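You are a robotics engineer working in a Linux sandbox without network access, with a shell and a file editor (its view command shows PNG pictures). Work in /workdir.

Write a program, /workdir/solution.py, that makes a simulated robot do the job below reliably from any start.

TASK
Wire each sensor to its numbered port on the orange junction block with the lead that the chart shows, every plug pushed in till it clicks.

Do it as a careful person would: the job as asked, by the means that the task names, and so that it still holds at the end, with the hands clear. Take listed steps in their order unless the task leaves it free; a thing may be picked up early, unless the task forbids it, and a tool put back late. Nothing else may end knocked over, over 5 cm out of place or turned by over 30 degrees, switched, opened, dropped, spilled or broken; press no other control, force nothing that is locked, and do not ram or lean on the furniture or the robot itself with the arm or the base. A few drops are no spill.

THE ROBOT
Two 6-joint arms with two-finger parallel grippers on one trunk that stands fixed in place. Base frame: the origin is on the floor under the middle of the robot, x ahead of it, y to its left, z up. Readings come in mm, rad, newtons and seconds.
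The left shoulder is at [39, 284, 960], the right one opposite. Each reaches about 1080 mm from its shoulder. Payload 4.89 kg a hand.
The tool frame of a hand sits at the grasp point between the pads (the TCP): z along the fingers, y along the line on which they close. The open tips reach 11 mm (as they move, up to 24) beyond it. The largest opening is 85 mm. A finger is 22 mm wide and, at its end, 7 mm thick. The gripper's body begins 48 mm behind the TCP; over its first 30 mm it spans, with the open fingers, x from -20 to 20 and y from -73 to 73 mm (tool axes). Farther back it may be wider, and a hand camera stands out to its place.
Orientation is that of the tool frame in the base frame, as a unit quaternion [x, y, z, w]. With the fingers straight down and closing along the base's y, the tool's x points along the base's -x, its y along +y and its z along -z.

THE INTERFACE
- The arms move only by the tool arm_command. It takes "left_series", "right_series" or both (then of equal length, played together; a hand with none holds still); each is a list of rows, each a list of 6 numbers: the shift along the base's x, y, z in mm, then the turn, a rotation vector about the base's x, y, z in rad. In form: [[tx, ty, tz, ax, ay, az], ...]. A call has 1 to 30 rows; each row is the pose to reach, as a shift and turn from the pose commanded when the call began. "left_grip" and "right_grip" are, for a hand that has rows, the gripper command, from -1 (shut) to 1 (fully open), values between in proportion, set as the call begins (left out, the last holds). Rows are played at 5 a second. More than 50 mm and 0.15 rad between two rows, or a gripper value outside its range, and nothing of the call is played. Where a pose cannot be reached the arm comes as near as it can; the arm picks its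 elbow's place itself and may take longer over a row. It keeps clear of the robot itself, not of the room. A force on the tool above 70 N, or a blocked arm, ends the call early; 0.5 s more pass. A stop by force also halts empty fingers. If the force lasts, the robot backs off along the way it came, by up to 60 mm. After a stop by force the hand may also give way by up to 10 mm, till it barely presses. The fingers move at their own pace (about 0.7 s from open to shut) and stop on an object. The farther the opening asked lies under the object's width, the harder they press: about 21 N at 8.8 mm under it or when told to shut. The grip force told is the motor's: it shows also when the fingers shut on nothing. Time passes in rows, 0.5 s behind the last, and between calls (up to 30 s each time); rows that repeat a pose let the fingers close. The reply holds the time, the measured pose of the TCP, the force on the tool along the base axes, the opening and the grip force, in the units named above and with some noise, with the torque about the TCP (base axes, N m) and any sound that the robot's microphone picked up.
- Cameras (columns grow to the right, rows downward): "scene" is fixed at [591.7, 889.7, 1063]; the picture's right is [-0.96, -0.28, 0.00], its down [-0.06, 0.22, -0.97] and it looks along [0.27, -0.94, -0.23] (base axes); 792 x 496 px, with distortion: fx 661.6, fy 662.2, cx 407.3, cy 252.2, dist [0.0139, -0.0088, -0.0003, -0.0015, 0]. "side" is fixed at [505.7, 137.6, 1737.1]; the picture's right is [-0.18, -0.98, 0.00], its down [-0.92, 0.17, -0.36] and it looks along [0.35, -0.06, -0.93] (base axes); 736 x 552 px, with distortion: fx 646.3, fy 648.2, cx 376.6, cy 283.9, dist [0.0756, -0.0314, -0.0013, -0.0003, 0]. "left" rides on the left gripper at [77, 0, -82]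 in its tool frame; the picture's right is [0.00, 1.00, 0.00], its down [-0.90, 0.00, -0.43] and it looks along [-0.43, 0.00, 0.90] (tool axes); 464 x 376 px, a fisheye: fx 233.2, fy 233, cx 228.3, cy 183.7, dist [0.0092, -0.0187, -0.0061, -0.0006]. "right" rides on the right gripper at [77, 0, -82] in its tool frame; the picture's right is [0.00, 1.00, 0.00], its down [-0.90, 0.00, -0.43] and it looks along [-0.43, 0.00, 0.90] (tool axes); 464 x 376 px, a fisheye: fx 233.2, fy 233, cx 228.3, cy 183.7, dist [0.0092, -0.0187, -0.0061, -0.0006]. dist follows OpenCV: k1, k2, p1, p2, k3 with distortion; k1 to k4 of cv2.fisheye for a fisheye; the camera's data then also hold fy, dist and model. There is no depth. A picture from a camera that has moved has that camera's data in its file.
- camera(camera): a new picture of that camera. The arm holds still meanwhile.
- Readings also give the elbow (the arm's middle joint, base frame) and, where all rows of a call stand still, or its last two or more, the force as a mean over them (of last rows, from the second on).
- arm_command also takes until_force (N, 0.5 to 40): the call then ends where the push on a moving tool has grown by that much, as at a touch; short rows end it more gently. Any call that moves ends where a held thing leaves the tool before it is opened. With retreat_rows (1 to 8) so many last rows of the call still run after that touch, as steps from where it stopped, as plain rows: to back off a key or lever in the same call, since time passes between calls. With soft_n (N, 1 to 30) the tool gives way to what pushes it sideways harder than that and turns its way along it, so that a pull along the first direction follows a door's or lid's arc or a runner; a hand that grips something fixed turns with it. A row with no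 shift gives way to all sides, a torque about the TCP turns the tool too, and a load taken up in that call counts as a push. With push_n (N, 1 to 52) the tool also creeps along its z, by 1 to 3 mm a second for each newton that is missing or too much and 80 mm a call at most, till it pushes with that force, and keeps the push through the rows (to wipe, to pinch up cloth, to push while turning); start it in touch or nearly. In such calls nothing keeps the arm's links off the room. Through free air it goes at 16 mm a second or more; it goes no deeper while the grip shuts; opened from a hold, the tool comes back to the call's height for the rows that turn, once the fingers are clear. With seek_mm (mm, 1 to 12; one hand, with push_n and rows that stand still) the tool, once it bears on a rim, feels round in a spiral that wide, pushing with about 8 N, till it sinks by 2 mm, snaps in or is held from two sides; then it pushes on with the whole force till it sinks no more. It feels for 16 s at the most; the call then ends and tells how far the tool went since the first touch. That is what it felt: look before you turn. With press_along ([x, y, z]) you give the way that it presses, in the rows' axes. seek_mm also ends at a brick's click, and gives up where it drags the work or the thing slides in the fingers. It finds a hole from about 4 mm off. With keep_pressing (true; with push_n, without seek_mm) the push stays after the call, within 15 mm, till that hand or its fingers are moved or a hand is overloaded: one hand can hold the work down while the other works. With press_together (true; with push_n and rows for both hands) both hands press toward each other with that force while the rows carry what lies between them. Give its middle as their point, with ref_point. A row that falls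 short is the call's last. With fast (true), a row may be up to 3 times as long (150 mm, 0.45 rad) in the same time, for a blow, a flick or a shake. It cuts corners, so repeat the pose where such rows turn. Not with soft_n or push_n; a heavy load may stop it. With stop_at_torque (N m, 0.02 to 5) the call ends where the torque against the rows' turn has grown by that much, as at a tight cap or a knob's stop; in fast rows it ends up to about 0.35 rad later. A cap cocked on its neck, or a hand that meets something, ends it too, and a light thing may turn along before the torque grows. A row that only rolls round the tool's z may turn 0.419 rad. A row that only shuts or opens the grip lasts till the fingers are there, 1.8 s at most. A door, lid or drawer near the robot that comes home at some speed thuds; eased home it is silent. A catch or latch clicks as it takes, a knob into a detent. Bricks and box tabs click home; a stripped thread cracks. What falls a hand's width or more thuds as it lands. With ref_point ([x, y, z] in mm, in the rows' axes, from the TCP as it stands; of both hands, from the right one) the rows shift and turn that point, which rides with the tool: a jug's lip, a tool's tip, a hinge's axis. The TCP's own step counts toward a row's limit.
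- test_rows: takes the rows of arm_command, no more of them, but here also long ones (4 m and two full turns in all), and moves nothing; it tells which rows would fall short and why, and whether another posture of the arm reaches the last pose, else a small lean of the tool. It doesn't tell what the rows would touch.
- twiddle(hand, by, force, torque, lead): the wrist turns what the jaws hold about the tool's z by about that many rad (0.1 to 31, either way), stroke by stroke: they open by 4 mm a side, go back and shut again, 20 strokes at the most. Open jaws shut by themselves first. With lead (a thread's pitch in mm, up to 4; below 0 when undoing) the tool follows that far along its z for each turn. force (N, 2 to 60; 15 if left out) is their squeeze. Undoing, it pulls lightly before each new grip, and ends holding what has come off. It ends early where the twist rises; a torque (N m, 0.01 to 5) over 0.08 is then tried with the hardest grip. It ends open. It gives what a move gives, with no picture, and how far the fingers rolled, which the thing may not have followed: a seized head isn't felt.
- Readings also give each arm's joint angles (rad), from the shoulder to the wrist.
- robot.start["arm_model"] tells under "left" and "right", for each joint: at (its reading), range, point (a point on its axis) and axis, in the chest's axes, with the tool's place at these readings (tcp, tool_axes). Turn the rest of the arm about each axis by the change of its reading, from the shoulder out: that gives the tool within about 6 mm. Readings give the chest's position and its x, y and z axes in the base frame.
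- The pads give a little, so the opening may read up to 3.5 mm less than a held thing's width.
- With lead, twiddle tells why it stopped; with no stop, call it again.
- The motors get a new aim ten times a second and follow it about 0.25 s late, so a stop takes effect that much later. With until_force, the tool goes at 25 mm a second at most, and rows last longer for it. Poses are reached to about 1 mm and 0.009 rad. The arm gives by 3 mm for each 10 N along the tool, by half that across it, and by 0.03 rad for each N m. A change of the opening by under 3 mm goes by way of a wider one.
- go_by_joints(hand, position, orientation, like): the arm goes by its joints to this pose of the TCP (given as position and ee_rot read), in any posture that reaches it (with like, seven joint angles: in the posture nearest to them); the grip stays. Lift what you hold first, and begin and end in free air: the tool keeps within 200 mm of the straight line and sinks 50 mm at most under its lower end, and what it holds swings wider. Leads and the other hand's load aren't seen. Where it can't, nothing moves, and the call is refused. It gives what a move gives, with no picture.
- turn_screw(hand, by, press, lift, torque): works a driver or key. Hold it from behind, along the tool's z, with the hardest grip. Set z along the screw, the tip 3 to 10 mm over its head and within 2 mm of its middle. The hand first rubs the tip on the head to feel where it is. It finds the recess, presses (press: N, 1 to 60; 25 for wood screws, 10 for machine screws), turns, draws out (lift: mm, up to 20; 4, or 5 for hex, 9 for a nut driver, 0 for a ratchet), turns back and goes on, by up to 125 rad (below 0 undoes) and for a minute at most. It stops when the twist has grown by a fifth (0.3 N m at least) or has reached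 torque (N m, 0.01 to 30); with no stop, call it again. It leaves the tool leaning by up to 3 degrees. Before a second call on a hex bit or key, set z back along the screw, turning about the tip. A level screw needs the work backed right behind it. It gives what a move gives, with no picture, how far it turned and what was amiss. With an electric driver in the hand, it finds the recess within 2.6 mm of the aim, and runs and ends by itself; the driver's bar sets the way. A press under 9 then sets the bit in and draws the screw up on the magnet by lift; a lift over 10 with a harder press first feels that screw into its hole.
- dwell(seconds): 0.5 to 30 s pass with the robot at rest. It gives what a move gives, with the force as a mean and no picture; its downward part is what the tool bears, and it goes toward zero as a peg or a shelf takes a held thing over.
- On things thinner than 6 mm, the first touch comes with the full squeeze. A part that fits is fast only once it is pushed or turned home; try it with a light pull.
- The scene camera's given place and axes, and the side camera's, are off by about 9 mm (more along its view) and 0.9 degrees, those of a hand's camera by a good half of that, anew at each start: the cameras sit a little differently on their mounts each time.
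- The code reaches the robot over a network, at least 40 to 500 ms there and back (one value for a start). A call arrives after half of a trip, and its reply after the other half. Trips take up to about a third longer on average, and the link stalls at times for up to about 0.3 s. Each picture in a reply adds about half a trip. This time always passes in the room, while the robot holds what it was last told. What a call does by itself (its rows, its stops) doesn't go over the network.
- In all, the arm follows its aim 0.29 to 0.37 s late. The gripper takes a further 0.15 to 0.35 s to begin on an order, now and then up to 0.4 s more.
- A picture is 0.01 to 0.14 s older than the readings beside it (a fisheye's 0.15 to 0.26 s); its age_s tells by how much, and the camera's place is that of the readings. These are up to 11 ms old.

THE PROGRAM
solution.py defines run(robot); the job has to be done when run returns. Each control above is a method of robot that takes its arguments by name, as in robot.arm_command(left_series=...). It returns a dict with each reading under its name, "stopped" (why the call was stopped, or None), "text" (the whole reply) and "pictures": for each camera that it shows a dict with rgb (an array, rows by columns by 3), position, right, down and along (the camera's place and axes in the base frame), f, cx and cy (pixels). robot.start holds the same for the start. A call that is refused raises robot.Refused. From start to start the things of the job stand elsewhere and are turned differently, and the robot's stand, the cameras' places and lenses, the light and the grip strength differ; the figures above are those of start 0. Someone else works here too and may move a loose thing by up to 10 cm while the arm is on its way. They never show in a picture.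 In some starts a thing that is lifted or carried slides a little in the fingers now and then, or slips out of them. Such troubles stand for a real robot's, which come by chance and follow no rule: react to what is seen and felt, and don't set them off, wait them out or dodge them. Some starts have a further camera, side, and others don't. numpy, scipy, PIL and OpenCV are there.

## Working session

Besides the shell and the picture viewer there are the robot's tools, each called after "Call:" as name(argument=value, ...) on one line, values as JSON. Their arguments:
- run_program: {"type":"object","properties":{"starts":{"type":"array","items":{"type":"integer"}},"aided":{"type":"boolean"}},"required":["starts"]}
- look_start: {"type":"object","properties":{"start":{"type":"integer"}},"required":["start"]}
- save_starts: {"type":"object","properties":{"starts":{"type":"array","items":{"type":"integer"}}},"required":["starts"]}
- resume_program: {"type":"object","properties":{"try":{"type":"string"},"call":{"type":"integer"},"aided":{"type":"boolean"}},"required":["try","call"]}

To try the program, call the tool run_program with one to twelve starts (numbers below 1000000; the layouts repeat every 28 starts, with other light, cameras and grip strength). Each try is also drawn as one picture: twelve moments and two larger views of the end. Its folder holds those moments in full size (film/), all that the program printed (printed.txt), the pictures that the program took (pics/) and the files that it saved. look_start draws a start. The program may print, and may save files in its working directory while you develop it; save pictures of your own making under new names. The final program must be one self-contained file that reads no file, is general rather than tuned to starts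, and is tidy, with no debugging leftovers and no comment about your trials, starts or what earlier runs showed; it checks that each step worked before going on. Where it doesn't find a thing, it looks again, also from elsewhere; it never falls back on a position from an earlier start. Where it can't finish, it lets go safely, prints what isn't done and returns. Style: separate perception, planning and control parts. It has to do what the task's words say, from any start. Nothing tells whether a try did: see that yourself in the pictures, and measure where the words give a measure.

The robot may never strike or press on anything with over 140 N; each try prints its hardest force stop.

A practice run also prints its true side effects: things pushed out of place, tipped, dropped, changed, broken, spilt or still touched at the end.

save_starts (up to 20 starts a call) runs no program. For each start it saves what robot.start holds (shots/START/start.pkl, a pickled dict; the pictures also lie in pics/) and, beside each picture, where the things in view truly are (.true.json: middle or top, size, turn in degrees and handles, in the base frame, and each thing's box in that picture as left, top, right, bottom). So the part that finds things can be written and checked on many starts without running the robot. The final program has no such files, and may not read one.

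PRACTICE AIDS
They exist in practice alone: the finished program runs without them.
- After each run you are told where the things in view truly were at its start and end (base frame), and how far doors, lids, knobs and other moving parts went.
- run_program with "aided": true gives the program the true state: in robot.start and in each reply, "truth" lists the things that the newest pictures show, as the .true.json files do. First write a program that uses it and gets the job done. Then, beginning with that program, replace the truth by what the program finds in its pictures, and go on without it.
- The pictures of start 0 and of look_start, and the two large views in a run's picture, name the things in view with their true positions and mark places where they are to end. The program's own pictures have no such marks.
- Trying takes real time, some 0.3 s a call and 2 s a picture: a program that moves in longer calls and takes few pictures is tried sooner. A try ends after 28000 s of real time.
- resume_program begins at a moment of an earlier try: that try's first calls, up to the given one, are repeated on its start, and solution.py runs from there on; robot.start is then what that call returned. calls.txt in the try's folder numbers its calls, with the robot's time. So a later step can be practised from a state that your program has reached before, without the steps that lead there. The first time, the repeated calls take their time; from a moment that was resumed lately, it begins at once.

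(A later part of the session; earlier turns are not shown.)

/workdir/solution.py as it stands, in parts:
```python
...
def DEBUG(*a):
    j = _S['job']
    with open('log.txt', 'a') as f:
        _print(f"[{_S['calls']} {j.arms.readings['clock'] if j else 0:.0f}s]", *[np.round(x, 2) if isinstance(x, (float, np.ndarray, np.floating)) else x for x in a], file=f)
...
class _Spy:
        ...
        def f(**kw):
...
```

```bash
cd /workdir; sh dev/build.sh; STOP=17 python3 dev/fake.py 023_start58:455 2>&1 | tail -5; sh dev/build.sh final; grep -c "DEBUG\|DEV\|pickle\|truth" solution.py; awk 'length>120' solution.py | wc -l; wc -l solution.py; python3 -m pyflakes solution.py; python3 -m pycodestyle --max-line-length=120 solution.py 2>&1 | head; cat src/30_kin.py; sed -n 280,318p src/32_plan.py; rm -rf tmp/src_v7; cp -r src tmp/src_v7; md5sum solution.py
```

```text
[16 24s] close 0.90 gre(136,74,0;-102)0.71 err [-1.2  0.3  0.9] tilt 90/90 ang 1
[18 26s] close 0.85 gre(136,74,0;-102)0.74 err [-1.1  0.3  0.9] tilt 90/90 ang 1
[27 53s] TUG touch [-0.7 -0.1  0.1] [887.77 -34.27 858.52]
[44 123s] TUG touch [-0.7 -0.1  0.1] [ 799.46  -45.45 1095.87]
[75 225s] done 023_start58:455 45.71
0
0
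2116 solution.py
python3.13: No module named pycodestyle
# ======================================================================================
# Planning
# ======================================================================================

class Kinematics:
    """Reach and roll limits of one arm, in the elbow-up posture that it starts in."""

    SIDE_OFFSET, WRIST_LINK, WRIST_RADIUS, HAND_LENGTH = 134.0, 100.0, 46.0, 242.0
    LONGEST_STRETCH = 811.0
    ROLL_LIMIT = 2.98

    def __init__(self, side, start):
        self.sign = -OUTWARD[side]
        self.root = np.add(start["chest position"], start["arm_model"][side]["point"][0])

    def wrist(self, place, z):
        """The wrist's centre, the direction of the link before it, and the arm plane's normal."""
        centre = place - self.HAND_LENGTH * z
        x, y, _ = centre - self.root
        heading = np.arctan2(y, x) - self.sign * np.arcsin(min(1.0, self.SIDE_OFFSET / np.hypot(x, y)))
        across = np.array([-np.sin(heading), np.cos(heading), 0.0])
        return centre, unit(np.cross(z, across)), across

    def underside(self, pose):
        """Points on the underside of the wrist's housings, whose touches the tool's force sensor does not feel."""
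        centre, link, across = self.wrist(pose.place, pose.axes[:, 2])
        knee = centre - self.WRIST_LINK * link
        middles = np.array([centre, knee - 30 * link,
                            *(knee - self.sign * aside * across for aside in (0, 55, 110, 160))])
        return joined(middles[:, None] + self.WRIST_RADIUS * unit(joined([np.zeros(3), ring_points([1.0], 6)]) - UP))

    def spare_reach(self, place, z):
        centre, link, across = self.wrist(place, z)
        span = centre - self.WRIST_LINK * link - self.root
        return self.LONGEST_STRETCH - np.linalg.norm(span - across * (span @ across))

    def roll(self, pose):
        x, _, z = pose.axes.T
        _, link, _ = self.wrist(pose.place, z)
        return np.arctan2(np.cross(x, link) @ z, -link @ x)

    def reaches(self, pose):
        z = pose.axes[:, 2]
        if self.spare_reach(pose.place, z) < 0:
            return False
        _, _, across = self.wrist(pose.place, z)
        return abs(z @ across) < 0.95 and abs(self.roll(pose)) < self.ROLL_LIMIT

    def drawn_in(self, place, z):
        """The place itself, or the first one toward the shoulder that the arm reaches."""
        while self.spare_reach(place, z) < -0.5:
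            place = place + unit(level(self.root - place + self.HAND_LENGTH * z))
        return place

    def between(self, start, end, share):
        """A pose on the straight way, rolled round the side that the last joint allows."""
        z = unit((1 - share) * start.axes[:, 2] + share * end.axes[:, 2])
        place = self.drawn_in((1 - share) * start.place + share * end.place, z)
        roll = np.clip((1 - share) * self.roll(start) + share * self.roll(end), -3.03, 3.03)
        return Pose(place, turn(roll * z) @ frame(z, -self.wrist(place, z)[1]))

    def path(self, start, goals, step, step_angle):
        """Poses through the goals that lie at most a step and a step angle apart."""
        poses = []
        for goal in goals:
            count = max(1, int(np.ceil(np.linalg.norm(goal.place - start.place) / step)))
            for _ in range(6):
                leg = [self.between(start, goal, i / count) for i in range(count + 1)]
                excess = max(max(np.linalg.norm(b.place - a.place) / step,
                                 np.linalg.norm(turn_between(a.axes, b.axes)) / step_angle)
                             for a, b in zip(leg, leg[1:]))
                if excess <= 1.02:
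                    break
                count = int(np.ceil(count * excess))
            poses += leg[1:]
            start = poses[-1]
        return poses


def camera_pose(camera_place, heading, lean):
    """The hand's pose with its camera at a place, the fingers leaning from straight down toward a heading."""
    heading = unit(level(heading))
    axes = frame(np.sin(lean) * heading - np.cos(lean) * UP, -heading)
    return Pose(camera_place - axes @ CAMERA_PLACE, axes)


def aimed_pose(target, heading, slant, distance):
    """The hand's pose that shows a target clear of the fingers, along a sight line slanted from the vertical."""
    heading = unit(level(heading))
    sight = np.sin(slant) * heading - np.cos(slant) * UP
    return camera_pose(target - distance * sight, heading, slant - 0.25)


                for loop in bench.loops if passes_under(plug, loop, 4.0)), default=0.0)


def carrying_way(held, grip, hand, socket, heading, bench, arm):
    """A way from the table to above a socket. It keeps low, so that the rest of the lead is not thrown over,
    and passes between the panel and the lead's own cable, so that this gets no curl."""
    block, plug = bench.panel.block, held.to_base(hand)
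    start, end = block.from_base(plug.tip), block.from_base(socket)
    height = 55.0 if bench.seated_of(held.colour) else 25.0
    best_depth = max(start[1], 150.0) if plug.axis @ (socket - plug.tip) > 0 else start[1] - 110
    if any((block.from_base(mate.middle)[0] - start[0]) * (end[0] - block.from_base(mate.middle)[0]) > 0
           for mate in bench.seated_of(held.colour)):
        best_depth = 170.0
    least_depth = rounding_depth(grip.plug, bench)
    outward = np.clip(least_depth - max(start[1], 0.0), 0.0, 40.0) * bench.panel.away
    choices = []
    for depth in np.unique(np.maximum(np.arange(0.0, 201, 40), least_depth)):
        tips = [tethered(block.to_base(np.array([start[0] + share * (end[0] - start[0]), depth, height])),
                         held.colour, 0.0, bench) for share in (0.35, 0.85)]
        way = clear_way([hand.shifted(max(20.0, 15 - start[2]) * UP + outward),
                         *(carrying_pose(held, tip, bench.panel.away, arm) for tip in tips),
                         plugging_pose(held, socket + (height + 5) * UP, heading)], bench, arm, held)
        choices.append((max(pose.place[2] for pose in way) + 0.25 * abs(depth - best_depth), way))
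    return min(choices, key=lambda choice: choice[0])[1]


def laying_spots(now, from_tip, socket, bench):
    """Places to lay a plug that is held at some distance from its tip, with their costs, the cheapest first."""
    block, slack = bench.panel.block, ramp(from_tip, 75, 135)
    across, depth, swing = np.mgrid[-420:421:20, 70:236:15, 0:6.2:0.35].reshape(3, -1)
    middles = block.to_base(np.column_stack([across, depth, np.full_like(depth, PLUG_RADIUS - SOCKET_HEIGHT)]))
    axes = np.column_stack([np.cos(swing), np.sin(swing), 0 * swing]) @ block.axes.T
    others = [plug for plug in bench.plugs if plug.colour != now.colour]
    things = cKDTree(level(joined([bench.panel.sockets, *(plug.cable for plug in others),
                                   *(plug.point(np.arange(0.0, PLUG_LENGTH, 5)) for plug in bench.plugs)])))
    space = np.min([things.query(level(middles + length * axes))[0] for length in (-30, 0, 25)], axis=0)
    costs = 0.2 * np.maximum(0.0, 40 - space) + 0.008 * np.abs(depth - 125)
    for loop in bench.loops:
        costs += 0.15 * np.maximum(0.0, 45 - area_distance(loop, middles))
572c271aea3cdf7d64cf89235557f71b  solution.py
python3.13: No module named pyflakes
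```

Call:
run_program(starts=[14,15,16,17,18,19,20,21,22,23,24,25])

```text
start 14: the program ran to its end; ended at 1954 s after 657 calls; force stops 0; side effects: none; picture: runs/025_start14/film.png
truly, at the start (base frame, mm): yellow lead middle [1022.0, 330.0, 743.0]; yellow plug middle [970.0, 194.0, 747.0], turned 167.0 degrees; yellow plug middle [1014.0, 185.0, 747.0], turned 166.0 degrees; green lead middle [858.0, -358.0, 743.0]; green plug middle [869.0, -211.0, 747.0], turned 160.0 degrees; green plug middle [912.0, -225.0, 747.0], turned 160.0 degrees; black lead middle [882.0, 372.0, 743.0]; black plug middle [866.0, 228.0, 747.0], turned -179.0 degrees; black plug middle [911.0, 230.0, 747.0], turned -179.0 degrees; blue lead middle [877.0, -35.0, 743.0]; blue plug middle [895.0, 110.0, 747.0], turned 155.0 degrees; blue plug middle [936.0, 93.0, 747.0], turned 156.0 degrees; purple lead middle [1020.0, -301.0, 743.0]; purple plug middle [969.0, -165.0, 747.0], turned -170.0 degrees; purple plug middle [1013.0, -156.0, 747.0], turned -170.0 degrees
truly, at the end (base frame, mm): yellow lead middle [884.0, 190.0, 842.0]; yellow plug middle [800.0, 270.0, 797.0], turned -180.0 degrees; yellow plug middle [800.0, 90.0, 796.0], turned -126.0 degrees; green lead middle [883.0, 109.0, 845.0]; green plug middle [800.0, 10.0, 797.0], turned 45.0 degrees; green plug middle [800.0, 205.0, 797.0], turned -1.0 degrees; black lead middle [864.0, -12.0, 821.0]; black plug middle [800.0, 130.0, 797.0], turned 90.0 degrees; black plug middle [799.0, -145.0, 797.0], turned 158.0 degrees; blue lead middle [721.0, -160.0, 814.0]; blue plug middle [800.0, -210.0, 797.0], turned 2.0 degrees; blue plug middle [800.0, -70.0, 797.0], turned -45.0 degrees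; purple lead middle [858.0, -120.0, 858.0]; purple plug middle [800.0, -275.0, 797.0], turned -1.0 degrees; purple plug middle [800.0, 50.0, 797.0], turned -44.0 degrees; wiring chart middle [1167.0, -81.0, 873.0], turned -83.0 degrees
Trying again: the lead has slipped out of the left hand.
Every sensor is wired.

start 15: the program ran to its end; ended at 2753 s after 859 calls; force stops 0; side effects: none; picture: runs/025_start15/film.png
truly, at the start (base frame, mm): yellow lead middle [903.0, 380.0, 744.0]; yellow plug middle [915.0, 239.0, 747.0], turned -165.0 degrees; yellow plug middle [959.0, 242.0, 747.0], turned -168.0 degrees; green lead middle [892.0, -277.0, 743.0]; green plug middle [823.0, -149.0, 747.0], turned -164.0 degrees; green plug middle [867.0, -135.0, 747.0], turned 116.0 degrees; black lead middle [842.0, 389.0, 744.0]; black plug middle [819.0, 239.0, 747.0], turned 176.0 degrees; black plug middle [849.0, 256.0, 747.0], turned 173.0 degrees; blue lead middle [856.0, -56.0, 744.0]; blue plug middle [842.0, 63.0, 747.0], turned 174.0 degrees; blue plug middle [887.0, 59.0, 747.0], turned 174.0 degrees; purple lead middle [932.0, -288.0, 745.0]; purple plug middle [923.0, -142.0, 747.0], turned -176.0 degrees; purple plug middle [976.0, -149.0, 747.0], turned 169.0 degrees
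truly, at the end (base frame, mm): yellow lead middle [822.0, 225.0, 817.0]; yellow plug middle [749.0, 320.0, 797.0], turned 46.0 degrees; yellow plug middle [750.0, 140.0, 797.0], turned -172.0 degrees; green lead middle [829.0, 161.0, 837.0]; green plug middle [750.0, 60.0, 797.0], turned 88.0 degrees; green plug middle [750.0, 254.0, 797.0], turned -1.0 degrees; black lead middle [803.0, 46.0, 805.0]; black plug middle [750.0, 180.0, 797.0], turned 46.0 degrees; black plug middle [751.0, -95.0, 797.0], turned -170.0 degrees; blue lead middle [672.0, -112.0, 857.0]; blue plug middle [750.0, -160.0, 797.0], turned 0.0 degrees; blue plug middle [749.0, -20.0, 797.0], turned 0.0 degrees; purple lead middle [799.0, -74.0, 869.0]; purple plug middle [750.0, -225.0, 797.0], turned -150.0 degrees; purple plug middle [750.0, 100.0, 797.0], turned -90.0 degrees; wiring chart middle [1130.0, -30.0, 873.0], turned -98.0 degrees
Trying again: the left hand was held up.
Every sensor is wired.

start 16: the program ran to its end; ended at 1807 s after 612 calls; force stops 0; side effects: none; picture: runs/025_start16/film.png
truly, at the start (base frame, mm): yellow lead middle [944.0, 323.0, 743.0]; yellow plug middle [921.0, 180.0, 747.0], turned 178.0 degrees; yellow plug middle [966.0, 180.0, 747.0], turned 178.0 degrees; green lead middle [845.0, -305.0, 743.0]; green plug middle [823.0, -162.0, 747.0], turned 178.0 degrees; green plug middle [868.0, -162.0, 747.0], turned 178.0 degrees; black lead middle [853.0, 403.0, 743.0]; black plug middle [827.0, 260.0, 747.0], turned 177.0 degrees; black plug middle [872.0, 259.0, 747.0], turned 177.0 degrees; blue lead middle [924.0, -58.0, 743.0]; blue plug middle [856.0, 70.0, 747.0], turned -163.0 degrees; blue plug middle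 [898.0, 84.0, 747.0], turned -163.0 degrees; purple lead middle [996.0, -175.0, 744.0]; purple plug middle [925.0, -52.0, 747.0], turned -155.0 degrees; purple plug middle [965.0, -31.0, 747.0], turned -155.0 degrees
truly, at the end (base frame, mm): yellow lead middle [835.0, 242.0, 835.0]; yellow plug middle [750.0, 320.0, 797.0], turned 179.0 degrees; yellow plug middle [751.0, 140.0, 797.0], turned -127.0 degrees; green lead middle [832.0, 157.0, 848.0]; green plug middle [750.0, 60.0, 797.0], turned 43.0 degrees; green plug middle [750.0, 255.0, 797.0], turned -1.0 degrees; black lead middle [816.0, 37.0, 819.0]; black plug middle [750.0, 179.0, 797.0], turned 91.0 degrees; black plug middle [750.0, -95.0, 797.0], turned 159.0 degrees; blue lead middle [692.0, -138.0, 828.0]; blue plug middle [749.0, -160.0, 797.0], turned 0.0 degrees; blue plug middle [750.0, -20.0, 797.0], turned -45.0 degrees; purple lead middle [807.0, -70.0, 859.0]; purple plug middle [750.0, -225.0, 797.0], turned 7.0 degrees; purple plug middle [750.0, 100.0, 797.0], turned -45.0 degrees
Every sensor is wired.

start 17: the program ran to its end; ended at 2666 s after 799 calls; force stops 0; side effects: none; picture: runs/025_start17/film.png
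truly, at the start (base frame, mm): yellow lead middle [981.0, 133.0, 743.0]; yellow plug middle [965.0, -11.0, 747.0], turned -179.0 degrees; yellow plug middle [1010.0, -9.0, 747.0], turned -179.0 degrees; green lead middle [937.0, -372.0, 743.0]; green plug middle [891.0, -234.0, 747.0], turned 143.0 degrees; green plug middle [935.0, -227.0, 747.0], turned -172.0 degrees; black lead middle [924.0, 345.0, 743.0]; black plug middle [872.0, 210.0, 747.0], turned 166.0 degrees; black plug middle [916.0, 201.0, 747.0], turned 166.0 degrees; blue lead middle [879.0, -110.0, 743.0]; blue plug middle [879.0, 33.0, 747.0], turned 142.0 degrees; blue plug middle [915.0, 7.0, 747.0], turned 142.0 degrees; purple lead middle [1004.0, -285.0, 743.0]; purple plug middle [952.0, -149.0, 747.0], turned -170.0 degrees; purple plug middle [996.0, -140.0, 747.0], turned -170.0 degrees
truly, at the end (base frame, mm): yellow lead middle [885.0, 138.0, 854.0]; yellow plug middle [800.0, 220.0, 797.0], turned -179.0 degrees; yellow plug middle [800.0, 40.0, 797.0], turned -133.0 degrees; green lead middle [748.0, 92.0, 828.0]; green plug middle [800.0, -41.0, 798.0], turned 1.0 degrees; green plug middle [800.0, 155.0, 797.0], turned -42.0 degrees; black lead middle [869.0, -60.0, 837.0]; black plug middle [800.0, 80.0, 797.0], turned 90.0 degrees; black plug middle [800.0, -195.0, 797.0], turned -180.0 degrees; blue lead middle [715.0, -202.0, 837.0]; blue plug middle [799.0, -260.0, 797.0], turned 3.0 degrees; blue plug middle [800.0, -120.0, 797.0], turned 0.0 degrees; purple lead middle [860.0, -168.0, 855.0]; purple plug middle [800.0, -325.0, 797.0], turned -2.0 degrees; purple plug middle [800.0, 0.0, 796.0], turned -45.0 degrees; wiring chart middle [1165.0, -163.0, 873.0], turned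 -86.0 degrees
Trying again: there is no room to take the blue plug.
Trying again: there is no room to take the blue plug.
Every sensor is wired.

start 18: the program ran to its end; ended at 2186 s after 732 calls; force stops 0; side effects: none; picture: runs/025_start18/film.png
truly, at the start (base frame, mm): yellow lead middle [1054.0, 256.0, 743.0]; yellow plug middle [976.0, 134.0, 747.0], turned 150.0 degrees; yellow plug middle [1017.0, 116.0, 747.0], turned 155.0 degrees; green lead middle [922.0, -381.0, 743.0]; green plug middle [891.0, -245.0, 747.0], turned -178.0 degrees; green plug middle [922.0, -233.0, 747.0], turned 177.0 degrees; black lead middle [972.0, 168.0, 745.0]; black plug middle [963.0, 26.0, 747.0], turned 177.0 degrees; black plug middle [1008.0, 25.0, 747.0], turned 176.0 degrees; blue lead middle [893.0, -104.0, 743.0]; blue plug middle [876.0, 42.0, 747.0], turned 166.0 degrees; blue plug middle [920.0, 33.0, 747.0], turned 167.0 degrees; purple lead middle [917.0, -364.0, 745.0]; purple plug middle [988.0, -225.0, 747.0], turned 158.0 degrees; purple plug middle [1029.0, -287.0, 747.0], turned 147.0 degrees
truly, at the end (base frame, mm): yellow lead middle [885.0, 141.0, 840.0]; yellow plug middle [800.0, 220.0, 797.0], turned -179.0 degrees; yellow plug middle [800.0, 40.0, 797.0], turned -134.0 degrees; green lead middle [878.0, 53.0, 847.0]; green plug middle [800.0, -40.0, 797.0], turned 45.0 degrees; green plug middle [800.0, 155.0, 797.0], turned 0.0 degrees; black lead middle [871.0, -51.0, 849.0]; black plug middle [800.0, 80.0, 797.0], turned 180.0 degrees; black plug middle [800.0, -195.0, 797.0], turned 166.0 degrees; blue lead middle [723.0, -216.0, 820.0]; blue plug middle [799.0, -261.0, 797.0], turned 3.0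 degrees; blue plug middle [800.0, -120.0, 796.0], turned -45.0 degrees; purple lead middle [848.0, -174.0, 871.0]; purple plug middle [800.0, -325.0, 797.0], turned 179.0 degrees; purple plug middle [800.0, 0.0, 797.0], turned -90.0 degrees; wiring chart middle [1190.0, -141.0, 873.0], turned -102.0 degrees
Trying again: the fingers stopped 0.0 mm apart at the green lead.
Every sensor is wired.

start 19: the program ran to its end; ended at 1950 s after 664 calls; force stops 0; side effects: none; picture: runs/025_start19/film.png
truly, at the start (base frame, mm): yellow lead middle [979.0, 326.0, 743.0]; yellow plug middle [947.0, 185.0, 747.0], turned 174.0 degrees; yellow plug middle [992.0, 182.0, 747.0], turned 174.0 degrees; green lead middle [875.0, -352.0, 743.0]; green plug middle [854.0, -209.0, 747.0], turned 176.0 degrees; green plug middle [900.0, -210.0, 747.0], turned 177.0 degrees; black lead middle [898.0, 381.0, 743.0]; black plug middle [856.0, 243.0, 747.0], turned 170.0 degrees; black plug middle [900.0, 236.0, 747.0], turned 170.0 degrees; blue lead middle [846.0, 11.0, 743.0]; blue plug middle [848.0, 156.0, 747.0], turned 168.0 degrees; blue plug middle [892.0, 148.0, 747.0], turned 168.0 degrees; purple lead middle [866.0, -152.0, 743.0]; purple plug middle [903.0, -11.0, 747.0], turned 155.0 degrees; purple plug middle [944.0, -29.0, 747.0], turned 155.0 degrees
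truly, at the end (base frame, mm): yellow lead middle [834.0, 191.0, 854.0]; yellow plug middle [750.0, 270.0, 797.0], turned -180.0 degrees; yellow plug middle [750.0, 90.0, 797.0], turned -135.0 degrees; green lead middle [827.0, 103.0, 823.0]; green plug middle [750.0, 10.0, 797.0], turned 90.0 degrees; green plug middle [750.0, 204.0, 797.0], turned -1.0 degrees; black lead middle [823.0, -11.0, 848.0]; black plug middle [750.0, 130.0, 797.0], turned 125.0 degrees; black plug middle [750.0, -145.0, 797.0], turned 173.0 degrees; blue lead middle [677.0, -180.0, 825.0]; blue plug middle [749.0, -210.0, 797.0], turned 0.0 degrees; blue plug middle [750.0, -70.0, 797.0], turned -90.0 degrees; purple lead middle [806.0, -116.0, 840.0]; purple plug middle [750.0, -275.0, 797.0], turned 15.0 degrees; purple plug middle [750.0, 50.0, 797.0], turned -53.0 degrees
Every sensor is wired.

start 20: the program ran to its end; ended at 1854 s after 631 calls; force stops 0; side effects: none; picture: runs/025_start20/film.png
truly, at the start (base frame, mm): yellow lead middle [1005.0, 356.0, 743.0]; yellow plug middle [965.0, 217.0, 747.0], turned 171.0 degrees; yellow plug middle [1010.0, 211.0, 747.0], turned 171.0 degrees; green lead middle [926.0, -389.0, 743.0]; green plug middle [875.0, -253.0, 747.0], turned -170.0 degrees; green plug middle [920.0, -244.0, 747.0], turned -170.0 degrees; black lead middle [905.0, 357.0, 743.0]; black plug middle [883.0, 214.0, 747.0], turned 179.0 degrees; black plug middle [928.0, 214.0, 747.0], turned 179.0 degrees; blue lead middle [900.0, -33.0, 743.0]; blue plug middle [945.0, 106.0, 747.0], turned 145.0 degrees; blue plug middle [983.0, 82.0, 747.0], turned 146.0 degrees; purple lead middle [968.0, -310.0, 743.0]; purple plug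 middle [946.0, -163.0, 747.0], turned 162.0 degrees; purple plug middle [990.0, -176.0, 747.0], turned 162.0 degrees
truly, at the end (base frame, mm): yellow lead middle [882.0, 194.0, 841.0]; yellow plug middle [800.0, 270.0, 797.0], turned -179.0 degrees; yellow plug middle [800.0, 90.0, 797.0], turned -127.0 degrees; green lead middle [883.0, 106.0, 846.0]; green plug middle [800.0, 10.0, 797.0], turned 45.0 degrees; green plug middle [800.0, 204.0, 797.0], turned 0.0 degrees; black lead middle [865.0, -9.0, 823.0]; black plug middle [800.0, 130.0, 797.0], turned 93.0 degrees; black plug middle [800.0, -145.0, 797.0], turned -179.0 degrees; blue lead middle [730.0, -182.0, 828.0]; blue plug middle [800.0, -210.0, 797.0], turned 0.0 degrees; blue plug middle [800.0, -70.0, 797.0], turned -89.0 degrees; purple lead middle [858.0, -116.0, 867.0]; purple plug middle [800.0, -275.0, 797.0], turned 7.0 degrees; purple plug middle [800.0, 49.0, 797.0], turned 1.0 degrees
Every sensor is wired.

start 21: the program ran to its end; ended at 2670 s after 907 calls; force stops 0; side effects: none; picture: runs/025_start21/film.png
truly, at the start (base frame, mm): yellow lead middle [956.0, 151.0, 743.0]; yellow plug middle [910.0, 13.0, 747.0], turned 169.0 degrees; yellow plug middle [955.0, 6.0, 747.0], turned 169.0 degrees; green lead middle [855.0, -435.0, 744.0]; green plug middle [821.0, -290.0, 747.0], turned -176.0 degrees; green plug middle [864.0, -295.0, 747.0], turned 115.0 degrees; black lead middle [834.0, 282.0, 743.0]; black plug middle [809.0, 139.0, 747.0], turned 177.0 degrees; black plug middle [854.0, 139.0, 747.0], turned 177.0 degrees; blue lead middle [836.0, -187.0, 743.0]; blue plug middle [833.0, -71.0, 747.0], turned -166.0 degrees; blue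 plug middle [876.0, -59.0, 747.0], turned -165.0 degrees; purple lead middle [912.0, -447.0, 744.0]; purple plug middle [929.0, -305.0, 747.0], turned 165.0 degrees; purple plug middle [958.0, -309.0, 747.0], turned 168.0 degrees
truly, at the end (base frame, mm): yellow lead middle [829.0, 91.0, 822.0]; yellow plug middle [750.0, 170.0, 797.0], turned 180.0 degrees; yellow plug middle [750.0, -10.0, 797.0], turned -121.0 degrees; green lead middle [827.0, -3.0, 852.0]; green plug middle [750.0, -90.0, 797.0], turned 0.0 degrees; green plug middle [751.0, 104.0, 797.0], turned 0.0 degrees; black lead middle [822.0, -109.0, 839.0]; black plug middle [750.0, 30.0, 797.0], turned 134.0 degrees; black plug middle [750.0, -245.0, 797.0], turned 177.0 degrees; blue lead middle [700.0, -270.0, 798.0]; blue plug middle [749.0, -310.0, 797.0], turned -3.0 degrees; blue plug middle [750.0, -170.0, 797.0], turned -46.0 degrees; purple lead middle [767.0, -231.0, 842.0]; purple plug middle [750.0, -375.0, 797.0], turned 70.0 degrees; purple plug middle [750.0, -51.0, 797.0], turned 44.0 degrees; wiring chart middle [1101.0, -26.0, 873.0], turned -92.0 degrees
Every sensor is wired.

start 22: the program ran to its end; ended at 2136 s after 670 calls; force stops 0; side effects: none; picture: runs/025_start22/film.png
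truly, at the start (base frame, mm): yellow lead middle [917.0, 39.0, 750.0]; yellow plug middle [957.0, -99.0, 747.0], turned -154.0 degrees; yellow plug middle [997.0, -78.0, 747.0], turned -151.0 degrees; green lead middle [895.0, -482.0, 743.0]; green plug middle [876.0, -339.0, 747.0], turned 177.0 degrees; green plug middle [921.0, -340.0, 747.0], turned 177.0 degrees; black lead middle [1031.0, 142.0, 743.0]; black plug middle [961.0, 15.0, 747.0], turned 157.0 degrees; black plug middle [1003.0, 0.0, 747.0], turned 158.0 degrees; blue lead middle [878.0, -131.0, 743.0]; blue plug middle [867.0, 15.0, 747.0], turned 170.0 degrees; blue plug middle [911.0, 8.0, 747.0], turned 167.0 degrees; purple lead middle [970.0, -412.0, 743.0]; purple plug middle [944.0, -269.0, 747.0], turned 179.0 degrees; purple plug middle [989.0, -268.0, 747.0], turned 179.0 degrees
truly, at the end (base frame, mm): yellow lead middle [723.0, 99.0, 821.0]; yellow plug middle [800.0, 170.0, 797.0], turned 179.0 degrees; yellow plug middle [801.0, -10.0, 797.0], turned -135.0 degrees; green lead middle [881.0, 7.0, 862.0]; green plug middle [800.0, -90.0, 797.0], turned 45.0 degrees; green plug middle [800.0, 105.0, 797.0], turned -8.0 degrees; black lead middle [869.0, -101.0, 812.0]; black plug middle [800.0, 30.0, 797.0], turned 172.0 degrees; black plug middle [800.0, -244.0, 797.0], turned 160.0 degrees; blue lead middle [723.0, -260.0, 811.0]; blue plug middle [799.0, -310.0, 797.0], turned 0.0 degrees; blue plug middle [800.0, -170.0, 797.0], turned -45.0 degrees; purple lead middle [859.0, -218.0, 860.0]; purple plug middle [800.0, -375.0, 797.0], turned -1.0 degrees; purple plug middle [800.0, -50.0, 797.0], turned -45.0 degrees; wiring chart middle [1164.0, -137.0, 873.0], turned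 -94.0 degrees
Every sensor is wired.

start 23: the program ran to its end; ended at 1937 s after 655 calls; force stops 0; side effects: none; picture: runs/025_start23/film.png
truly, at the start (base frame, mm): yellow lead middle [952.0, 310.0, 745.0]; yellow plug middle [948.0, 164.0, 747.0], turned -11.0 degrees; yellow plug middle [995.0, 182.0, 748.0], turned -63.0 degrees; green lead middle [904.0, -323.0, 743.0]; green plug middle [829.0, -199.0, 747.0], turned -157.0 degrees; green plug middle [870.0, -182.0, 747.0], turned -163.0 degrees; black lead middle [829.0, 340.0, 743.0]; black plug middle [815.0, 196.0, 747.0], turned 179.0 degrees; black plug middle [853.0, 198.0, 747.0], turned -175.0 degrees; blue lead middle [885.0, -43.0, 743.0]; blue plug middle [843.0, 85.0, 747.0], turned -156.0 degrees; blue plug middle [883.0, 104.0, 747.0], turned -157.0 degrees; purple lead middle [862.0, -188.0, 748.0]; purple plug middle [925.0, -60.0, 747.0], turned 143.0 degrees; purple plug middle [963.0, -85.0, 747.0], turned 142.0 degrees
truly, at the end (base frame, mm): yellow lead middle [827.0, 199.0, 854.0]; yellow plug middle [750.0, 270.0, 797.0], turned 0.0 degrees; yellow plug middle [750.0, 89.0, 797.0], turned -90.0 degrees; green lead middle [832.0, 109.0, 839.0]; green plug middle [750.0, 10.0, 797.0], turned 53.0 degrees; green plug middle [750.0, 205.0, 797.0], turned 0.0 degrees; black lead middle [819.0, -8.0, 839.0]; black plug middle [750.0, 130.0, 797.0], turned 90.0 degrees; black plug middle [750.0, -144.0, 798.0], turned 180.0 degrees; blue lead middle [683.0, -192.0, 828.0]; blue plug middle [749.0, -210.0, 797.0], turned 0.0 degrees; blue plug middle [750.0, -70.0, 797.0], turned -45.0 degrees; purple lead middle [813.0, -122.0, 843.0];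 purple plug middle [750.0, -275.0, 797.0], turned 15.0 degrees; purple plug middle [750.0, 50.0, 797.0], turned -45.0 degrees
Every sensor is wired.

start 24: the program ran to its end; ended at 1808 s after 618 calls; force stops 0; side effects: none; picture: runs/025_start24/film.png
truly, at the start (base frame, mm): yellow lead middle [965.0, 275.0, 743.0]; yellow plug middle [943.0, 132.0, 747.0], turned 178.0 degrees; yellow plug middle [988.0, 132.0, 747.0], turned 178.0 degrees; green lead middle [834.0, -319.0, 743.0]; green plug middle [844.0, -174.0, 747.0], turned 144.0 degrees; green plug middle [888.0, -184.0, 747.0], turned 165.0 degrees; black lead middle [807.0, 431.0, 743.0]; black plug middle [841.0, 290.0, 747.0], turned -159.0 degrees; black plug middle [883.0, 307.0, 747.0], turned -159.0 degrees; blue lead middle [844.0, -58.0, 743.0]; blue plug middle [838.0, 83.0, 747.0], turned 163.0 degrees; blue plug middle [881.0, 71.0, 747.0], turned 163.0 degrees; purple lead middle [994.0, -236.0, 743.0]; purple plug middle [960.0, -96.0, 747.0], turned -177.0 degrees; purple plug middle [1005.0, -92.0, 747.0], turned -177.0 degrees
truly, at the end (base frame, mm): yellow lead middle [834.0, 240.0, 840.0]; yellow plug middle [750.0, 320.0, 797.0], turned 179.0 degrees; yellow plug middle [750.0, 140.0, 797.0], turned -128.0 degrees; green lead middle [834.0, 159.0, 842.0]; green plug middle [750.0, 60.0, 797.0], turned 45.0 degrees; green plug middle [750.0, 255.0, 797.0], turned -1.0 degrees; black lead middle [816.0, 39.0, 822.0]; black plug middle [750.0, 180.0, 797.0], turned 90.0 degrees; black plug middle [750.0, -95.0, 797.0], turned 165.0 degrees; blue lead middle [686.0, -124.0, 832.0]; blue plug middle [750.0, -160.0, 797.0], turned 1.0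 degrees; blue plug middle [750.0, -20.0, 797.0], turned 178.0 degrees; purple lead middle [809.0, -69.0, 855.0]; purple plug middle [750.0, -225.0, 797.0], turned -2.0 degrees; purple plug middle [750.0, 100.0, 797.0], turned -45.0 degrees
Every sensor is wired.

start 25: the program ran to its end; ended at 2307 s after 727 calls; force stops 0; side effects: none; picture: runs/025_start25/film.png
truly, at the start (base frame, mm): yellow lead middle [1020.0, 263.0, 743.0]; yellow plug middle [994.0, 126.0, 747.0], turned -179.0 degrees; yellow plug middle [1038.0, 115.0, 747.0], turned 178.0 degrees; green lead middle [877.0, -313.0, 744.0]; green plug middle [874.0, -167.0, 747.0], turned 168.0 degrees; green plug middle [909.0, -173.0, 748.0], turned -96.0 degrees; black lead middle [973.0, 398.0, 743.0]; black plug middle [907.0, 270.0, 747.0], turned 155.0 degrees; black plug middle [922.0, 266.0, 747.0], turned 153.0 degrees; blue lead middle [956.0, -100.0, 744.0]; blue plug middle [884.0, 25.0, 747.0], turned -162.0 degrees; blue plug middle [927.0, 42.0, 747.0], turned -161.0 degrees; purple lead middle [952.0, -223.0, 743.0]; purple plug middle [1018.0, -94.0, 747.0], turned 142.0 degrees; purple plug middle [1055.0, -121.0, 747.0], turned 143.0 degrees
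truly, at the end (base frame, mm): yellow lead middle [883.0, 240.0, 836.0]; yellow plug middle [800.0, 320.0, 797.0], turned -179.0 degrees; yellow plug middle [800.0, 140.0, 797.0], turned -127.0 degrees; green lead middle [884.0, 159.0, 843.0]; green plug middle [801.0, 60.0, 797.0], turned 45.0 degrees; green plug middle [800.0, 255.0, 797.0], turned -1.0 degrees; black lead middle [855.0, 41.0, 803.0]; black plug middle [800.0, 180.0, 797.0], turned 90.0 degrees; black plug middle [801.0, -95.0, 797.0], turned -180.0 degrees; blue lead middle [738.0, -136.0, 825.0]; blue plug middle [799.0, -160.0, 797.0], turned -1.0 degrees; blue plug middle [800.0, -20.0, 797.0], turned -47.0 degrees; purple lead middle [860.0, -69.0, 850.0]; purple plug middle [800.0, -225.0, 797.0], turned 7.0 degrees; purple plug middle [801.0, 100.0, 797.0], turned -1.0 degrees
Trying again: the fingers met something beside the black plug.
Every sensor is wired.
```

```bash
cd /workdir; cp solution.py tmp/solution_v7_final.py; ls runs/025_start14 runs/025_start14/film; ls runs/025_start14/pics | head -40; python3 - <<'E'
import cv2,glob,numpy as np
ims=[]
for s in range(14,26):
    fs=sorted(glob.glob(f'/workdir/runs/025_start{s}/pics/*.png'))
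    fs=[f for f in fs if not f.split('/')[-1].startswith('000')]
    im=cv2.imread(fs[10]); cv2.putText(im,str(s),(5,20),0,0.7,(0,0,255),2); ims.append(im[:300])
cv2.imwrite('/workdir/tmp/a.png',np.vstack([np.hstack(ims[i:i+3]) for i in range(0,12,3)]))
E
```

```text
runs/025_start14:
calls.txt
film
film.png
pics
printed.txt
solution.py

runs/025_start14/film:
00_0s.png
01_63s.png
02_116s.png
03_189s.png
04_307s.png
05_443s.png
06_706s.png
07_917s.png
08_1134s.png
09_1399s.png
10_1640s.png
11_1954s.png
000_left.json
000_left.png
000_right.json
000_right.png
000_scene.json
000_scene.png
000_side.json
000_side.png
002_left.json
002_left.png
003_right.json
003_right.png
005_left.json
005_left.png
007_right.json
007_right.png
009_left.json
009_left.png
010_right.json
010_right.png
013_left.json
013_left.png
014_right.json
014_right.png
016_left.json
016_left.png
017_right.json
017_right.png
020_left.json
020_left.png
021_right.json
021_right.png
023_left.json
023_left.png
024_right.json
024_right.png
027_left.json
027_left.png
028_right.json
028_right.png
```

View /workdir/tmp/a.png

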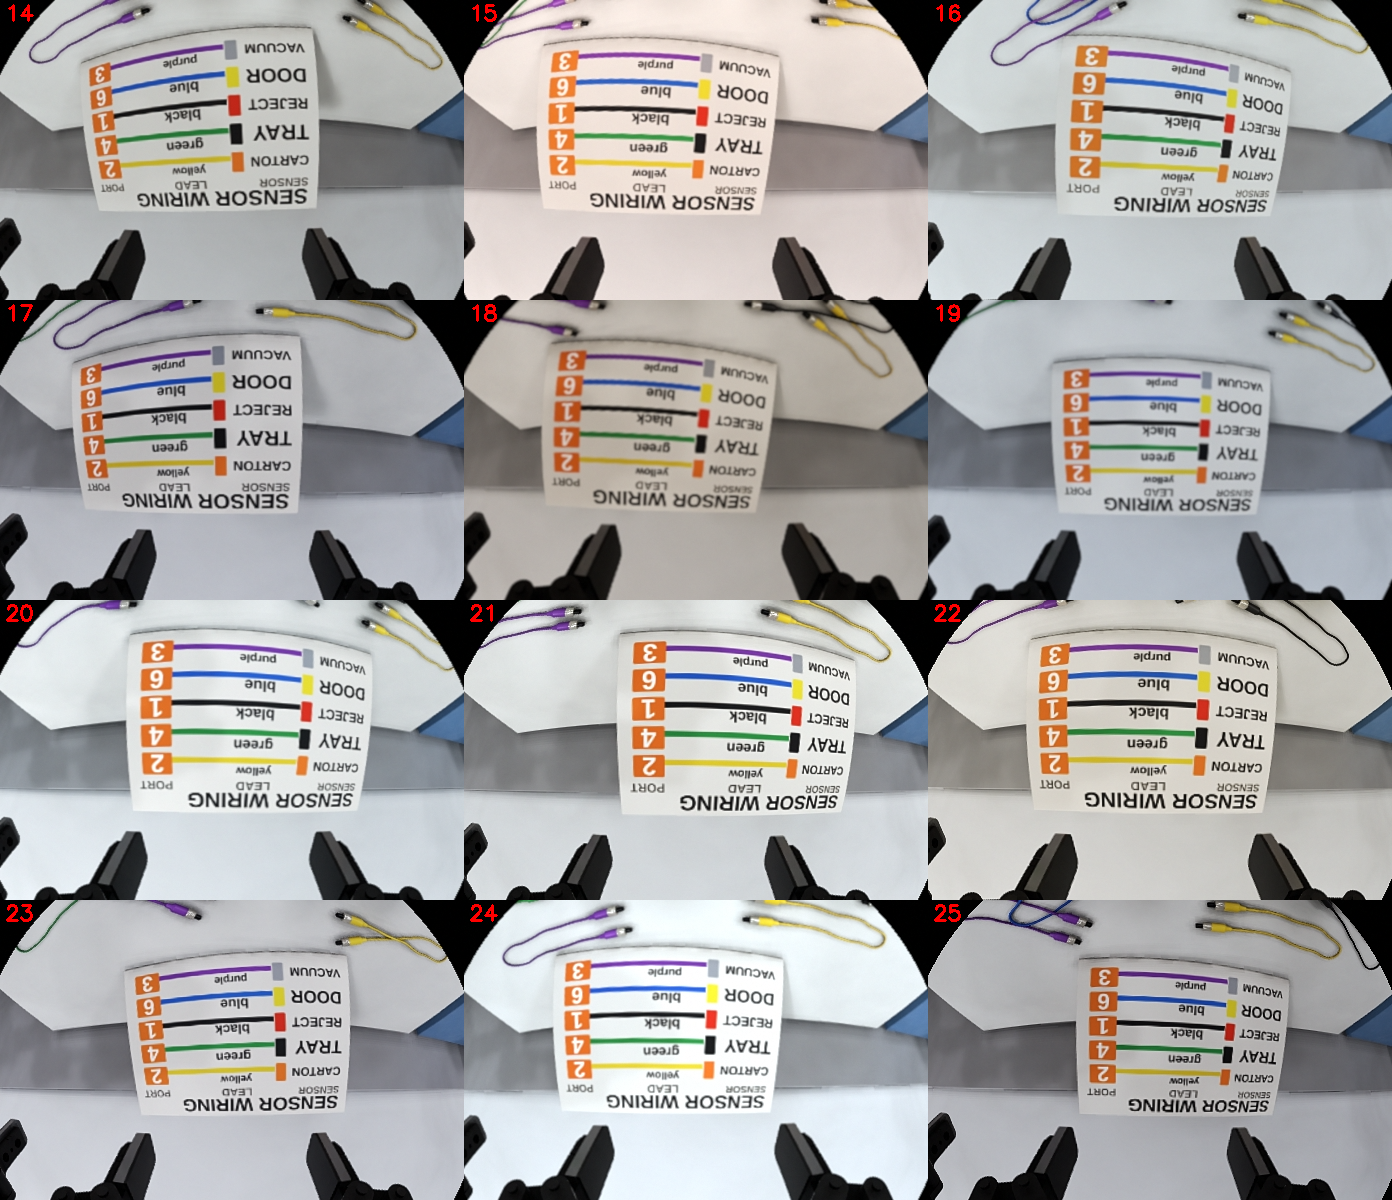

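View /workdir/runs/025_start15/film.png

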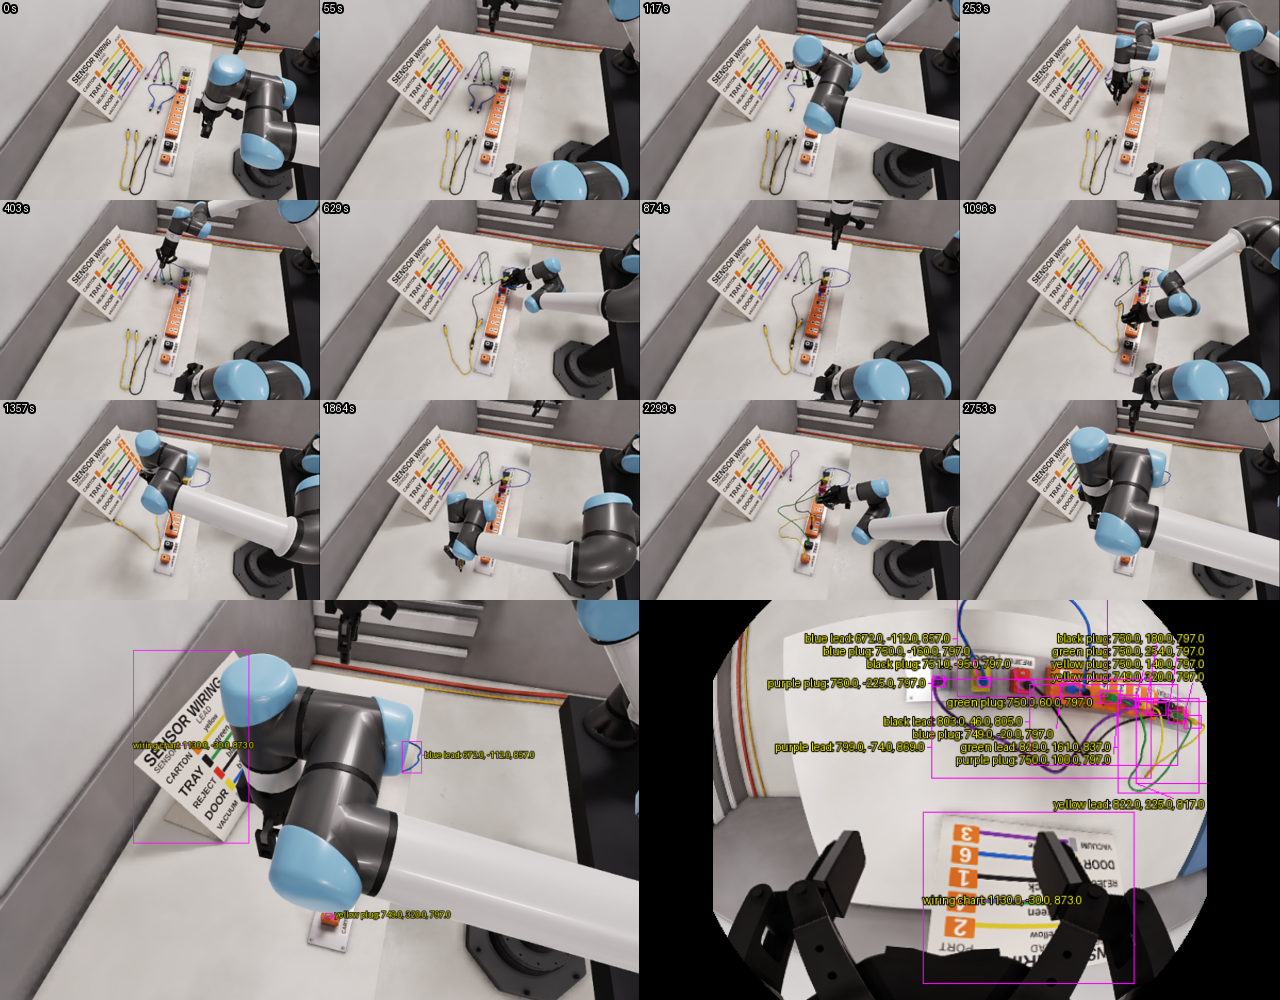

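```bash
cd /workdir; cat > dev/ends.py <<'E'
import cv2,glob,numpy as np,sys
ims=[]
for r in sorted(glob.glob(f'/workdir/runs/{sys.argv[1]}_start*'),key=lambda r:int(r.split('start')[-1])):
    fs=sorted(glob.glob(r+'/pics/*_left.png'),key=lambda f:int(f.split('/')[-1].split('_')[0]))
    im=cv2.imread(fs[-2])[::-1,::-1]
    im=cv2.resize(im[130:250,100:440],None,fx=2,fy=2,interpolation=cv2.INTER_CUBIC); cv2.putText(im,r.split('start')[-1],(5,20),0,0.7,(0,0,255),2); ims.append(im)
if len(ims)%2: ims.append(0*ims[0])
cv2.imwrite('/workdir/tmp/a.png',np.vstack([np.hstack(ims[i:i+2]) for i in range(0,len(ims),2)]))
E
python3 dev/ends.py 025
```

```text
(no output)
```

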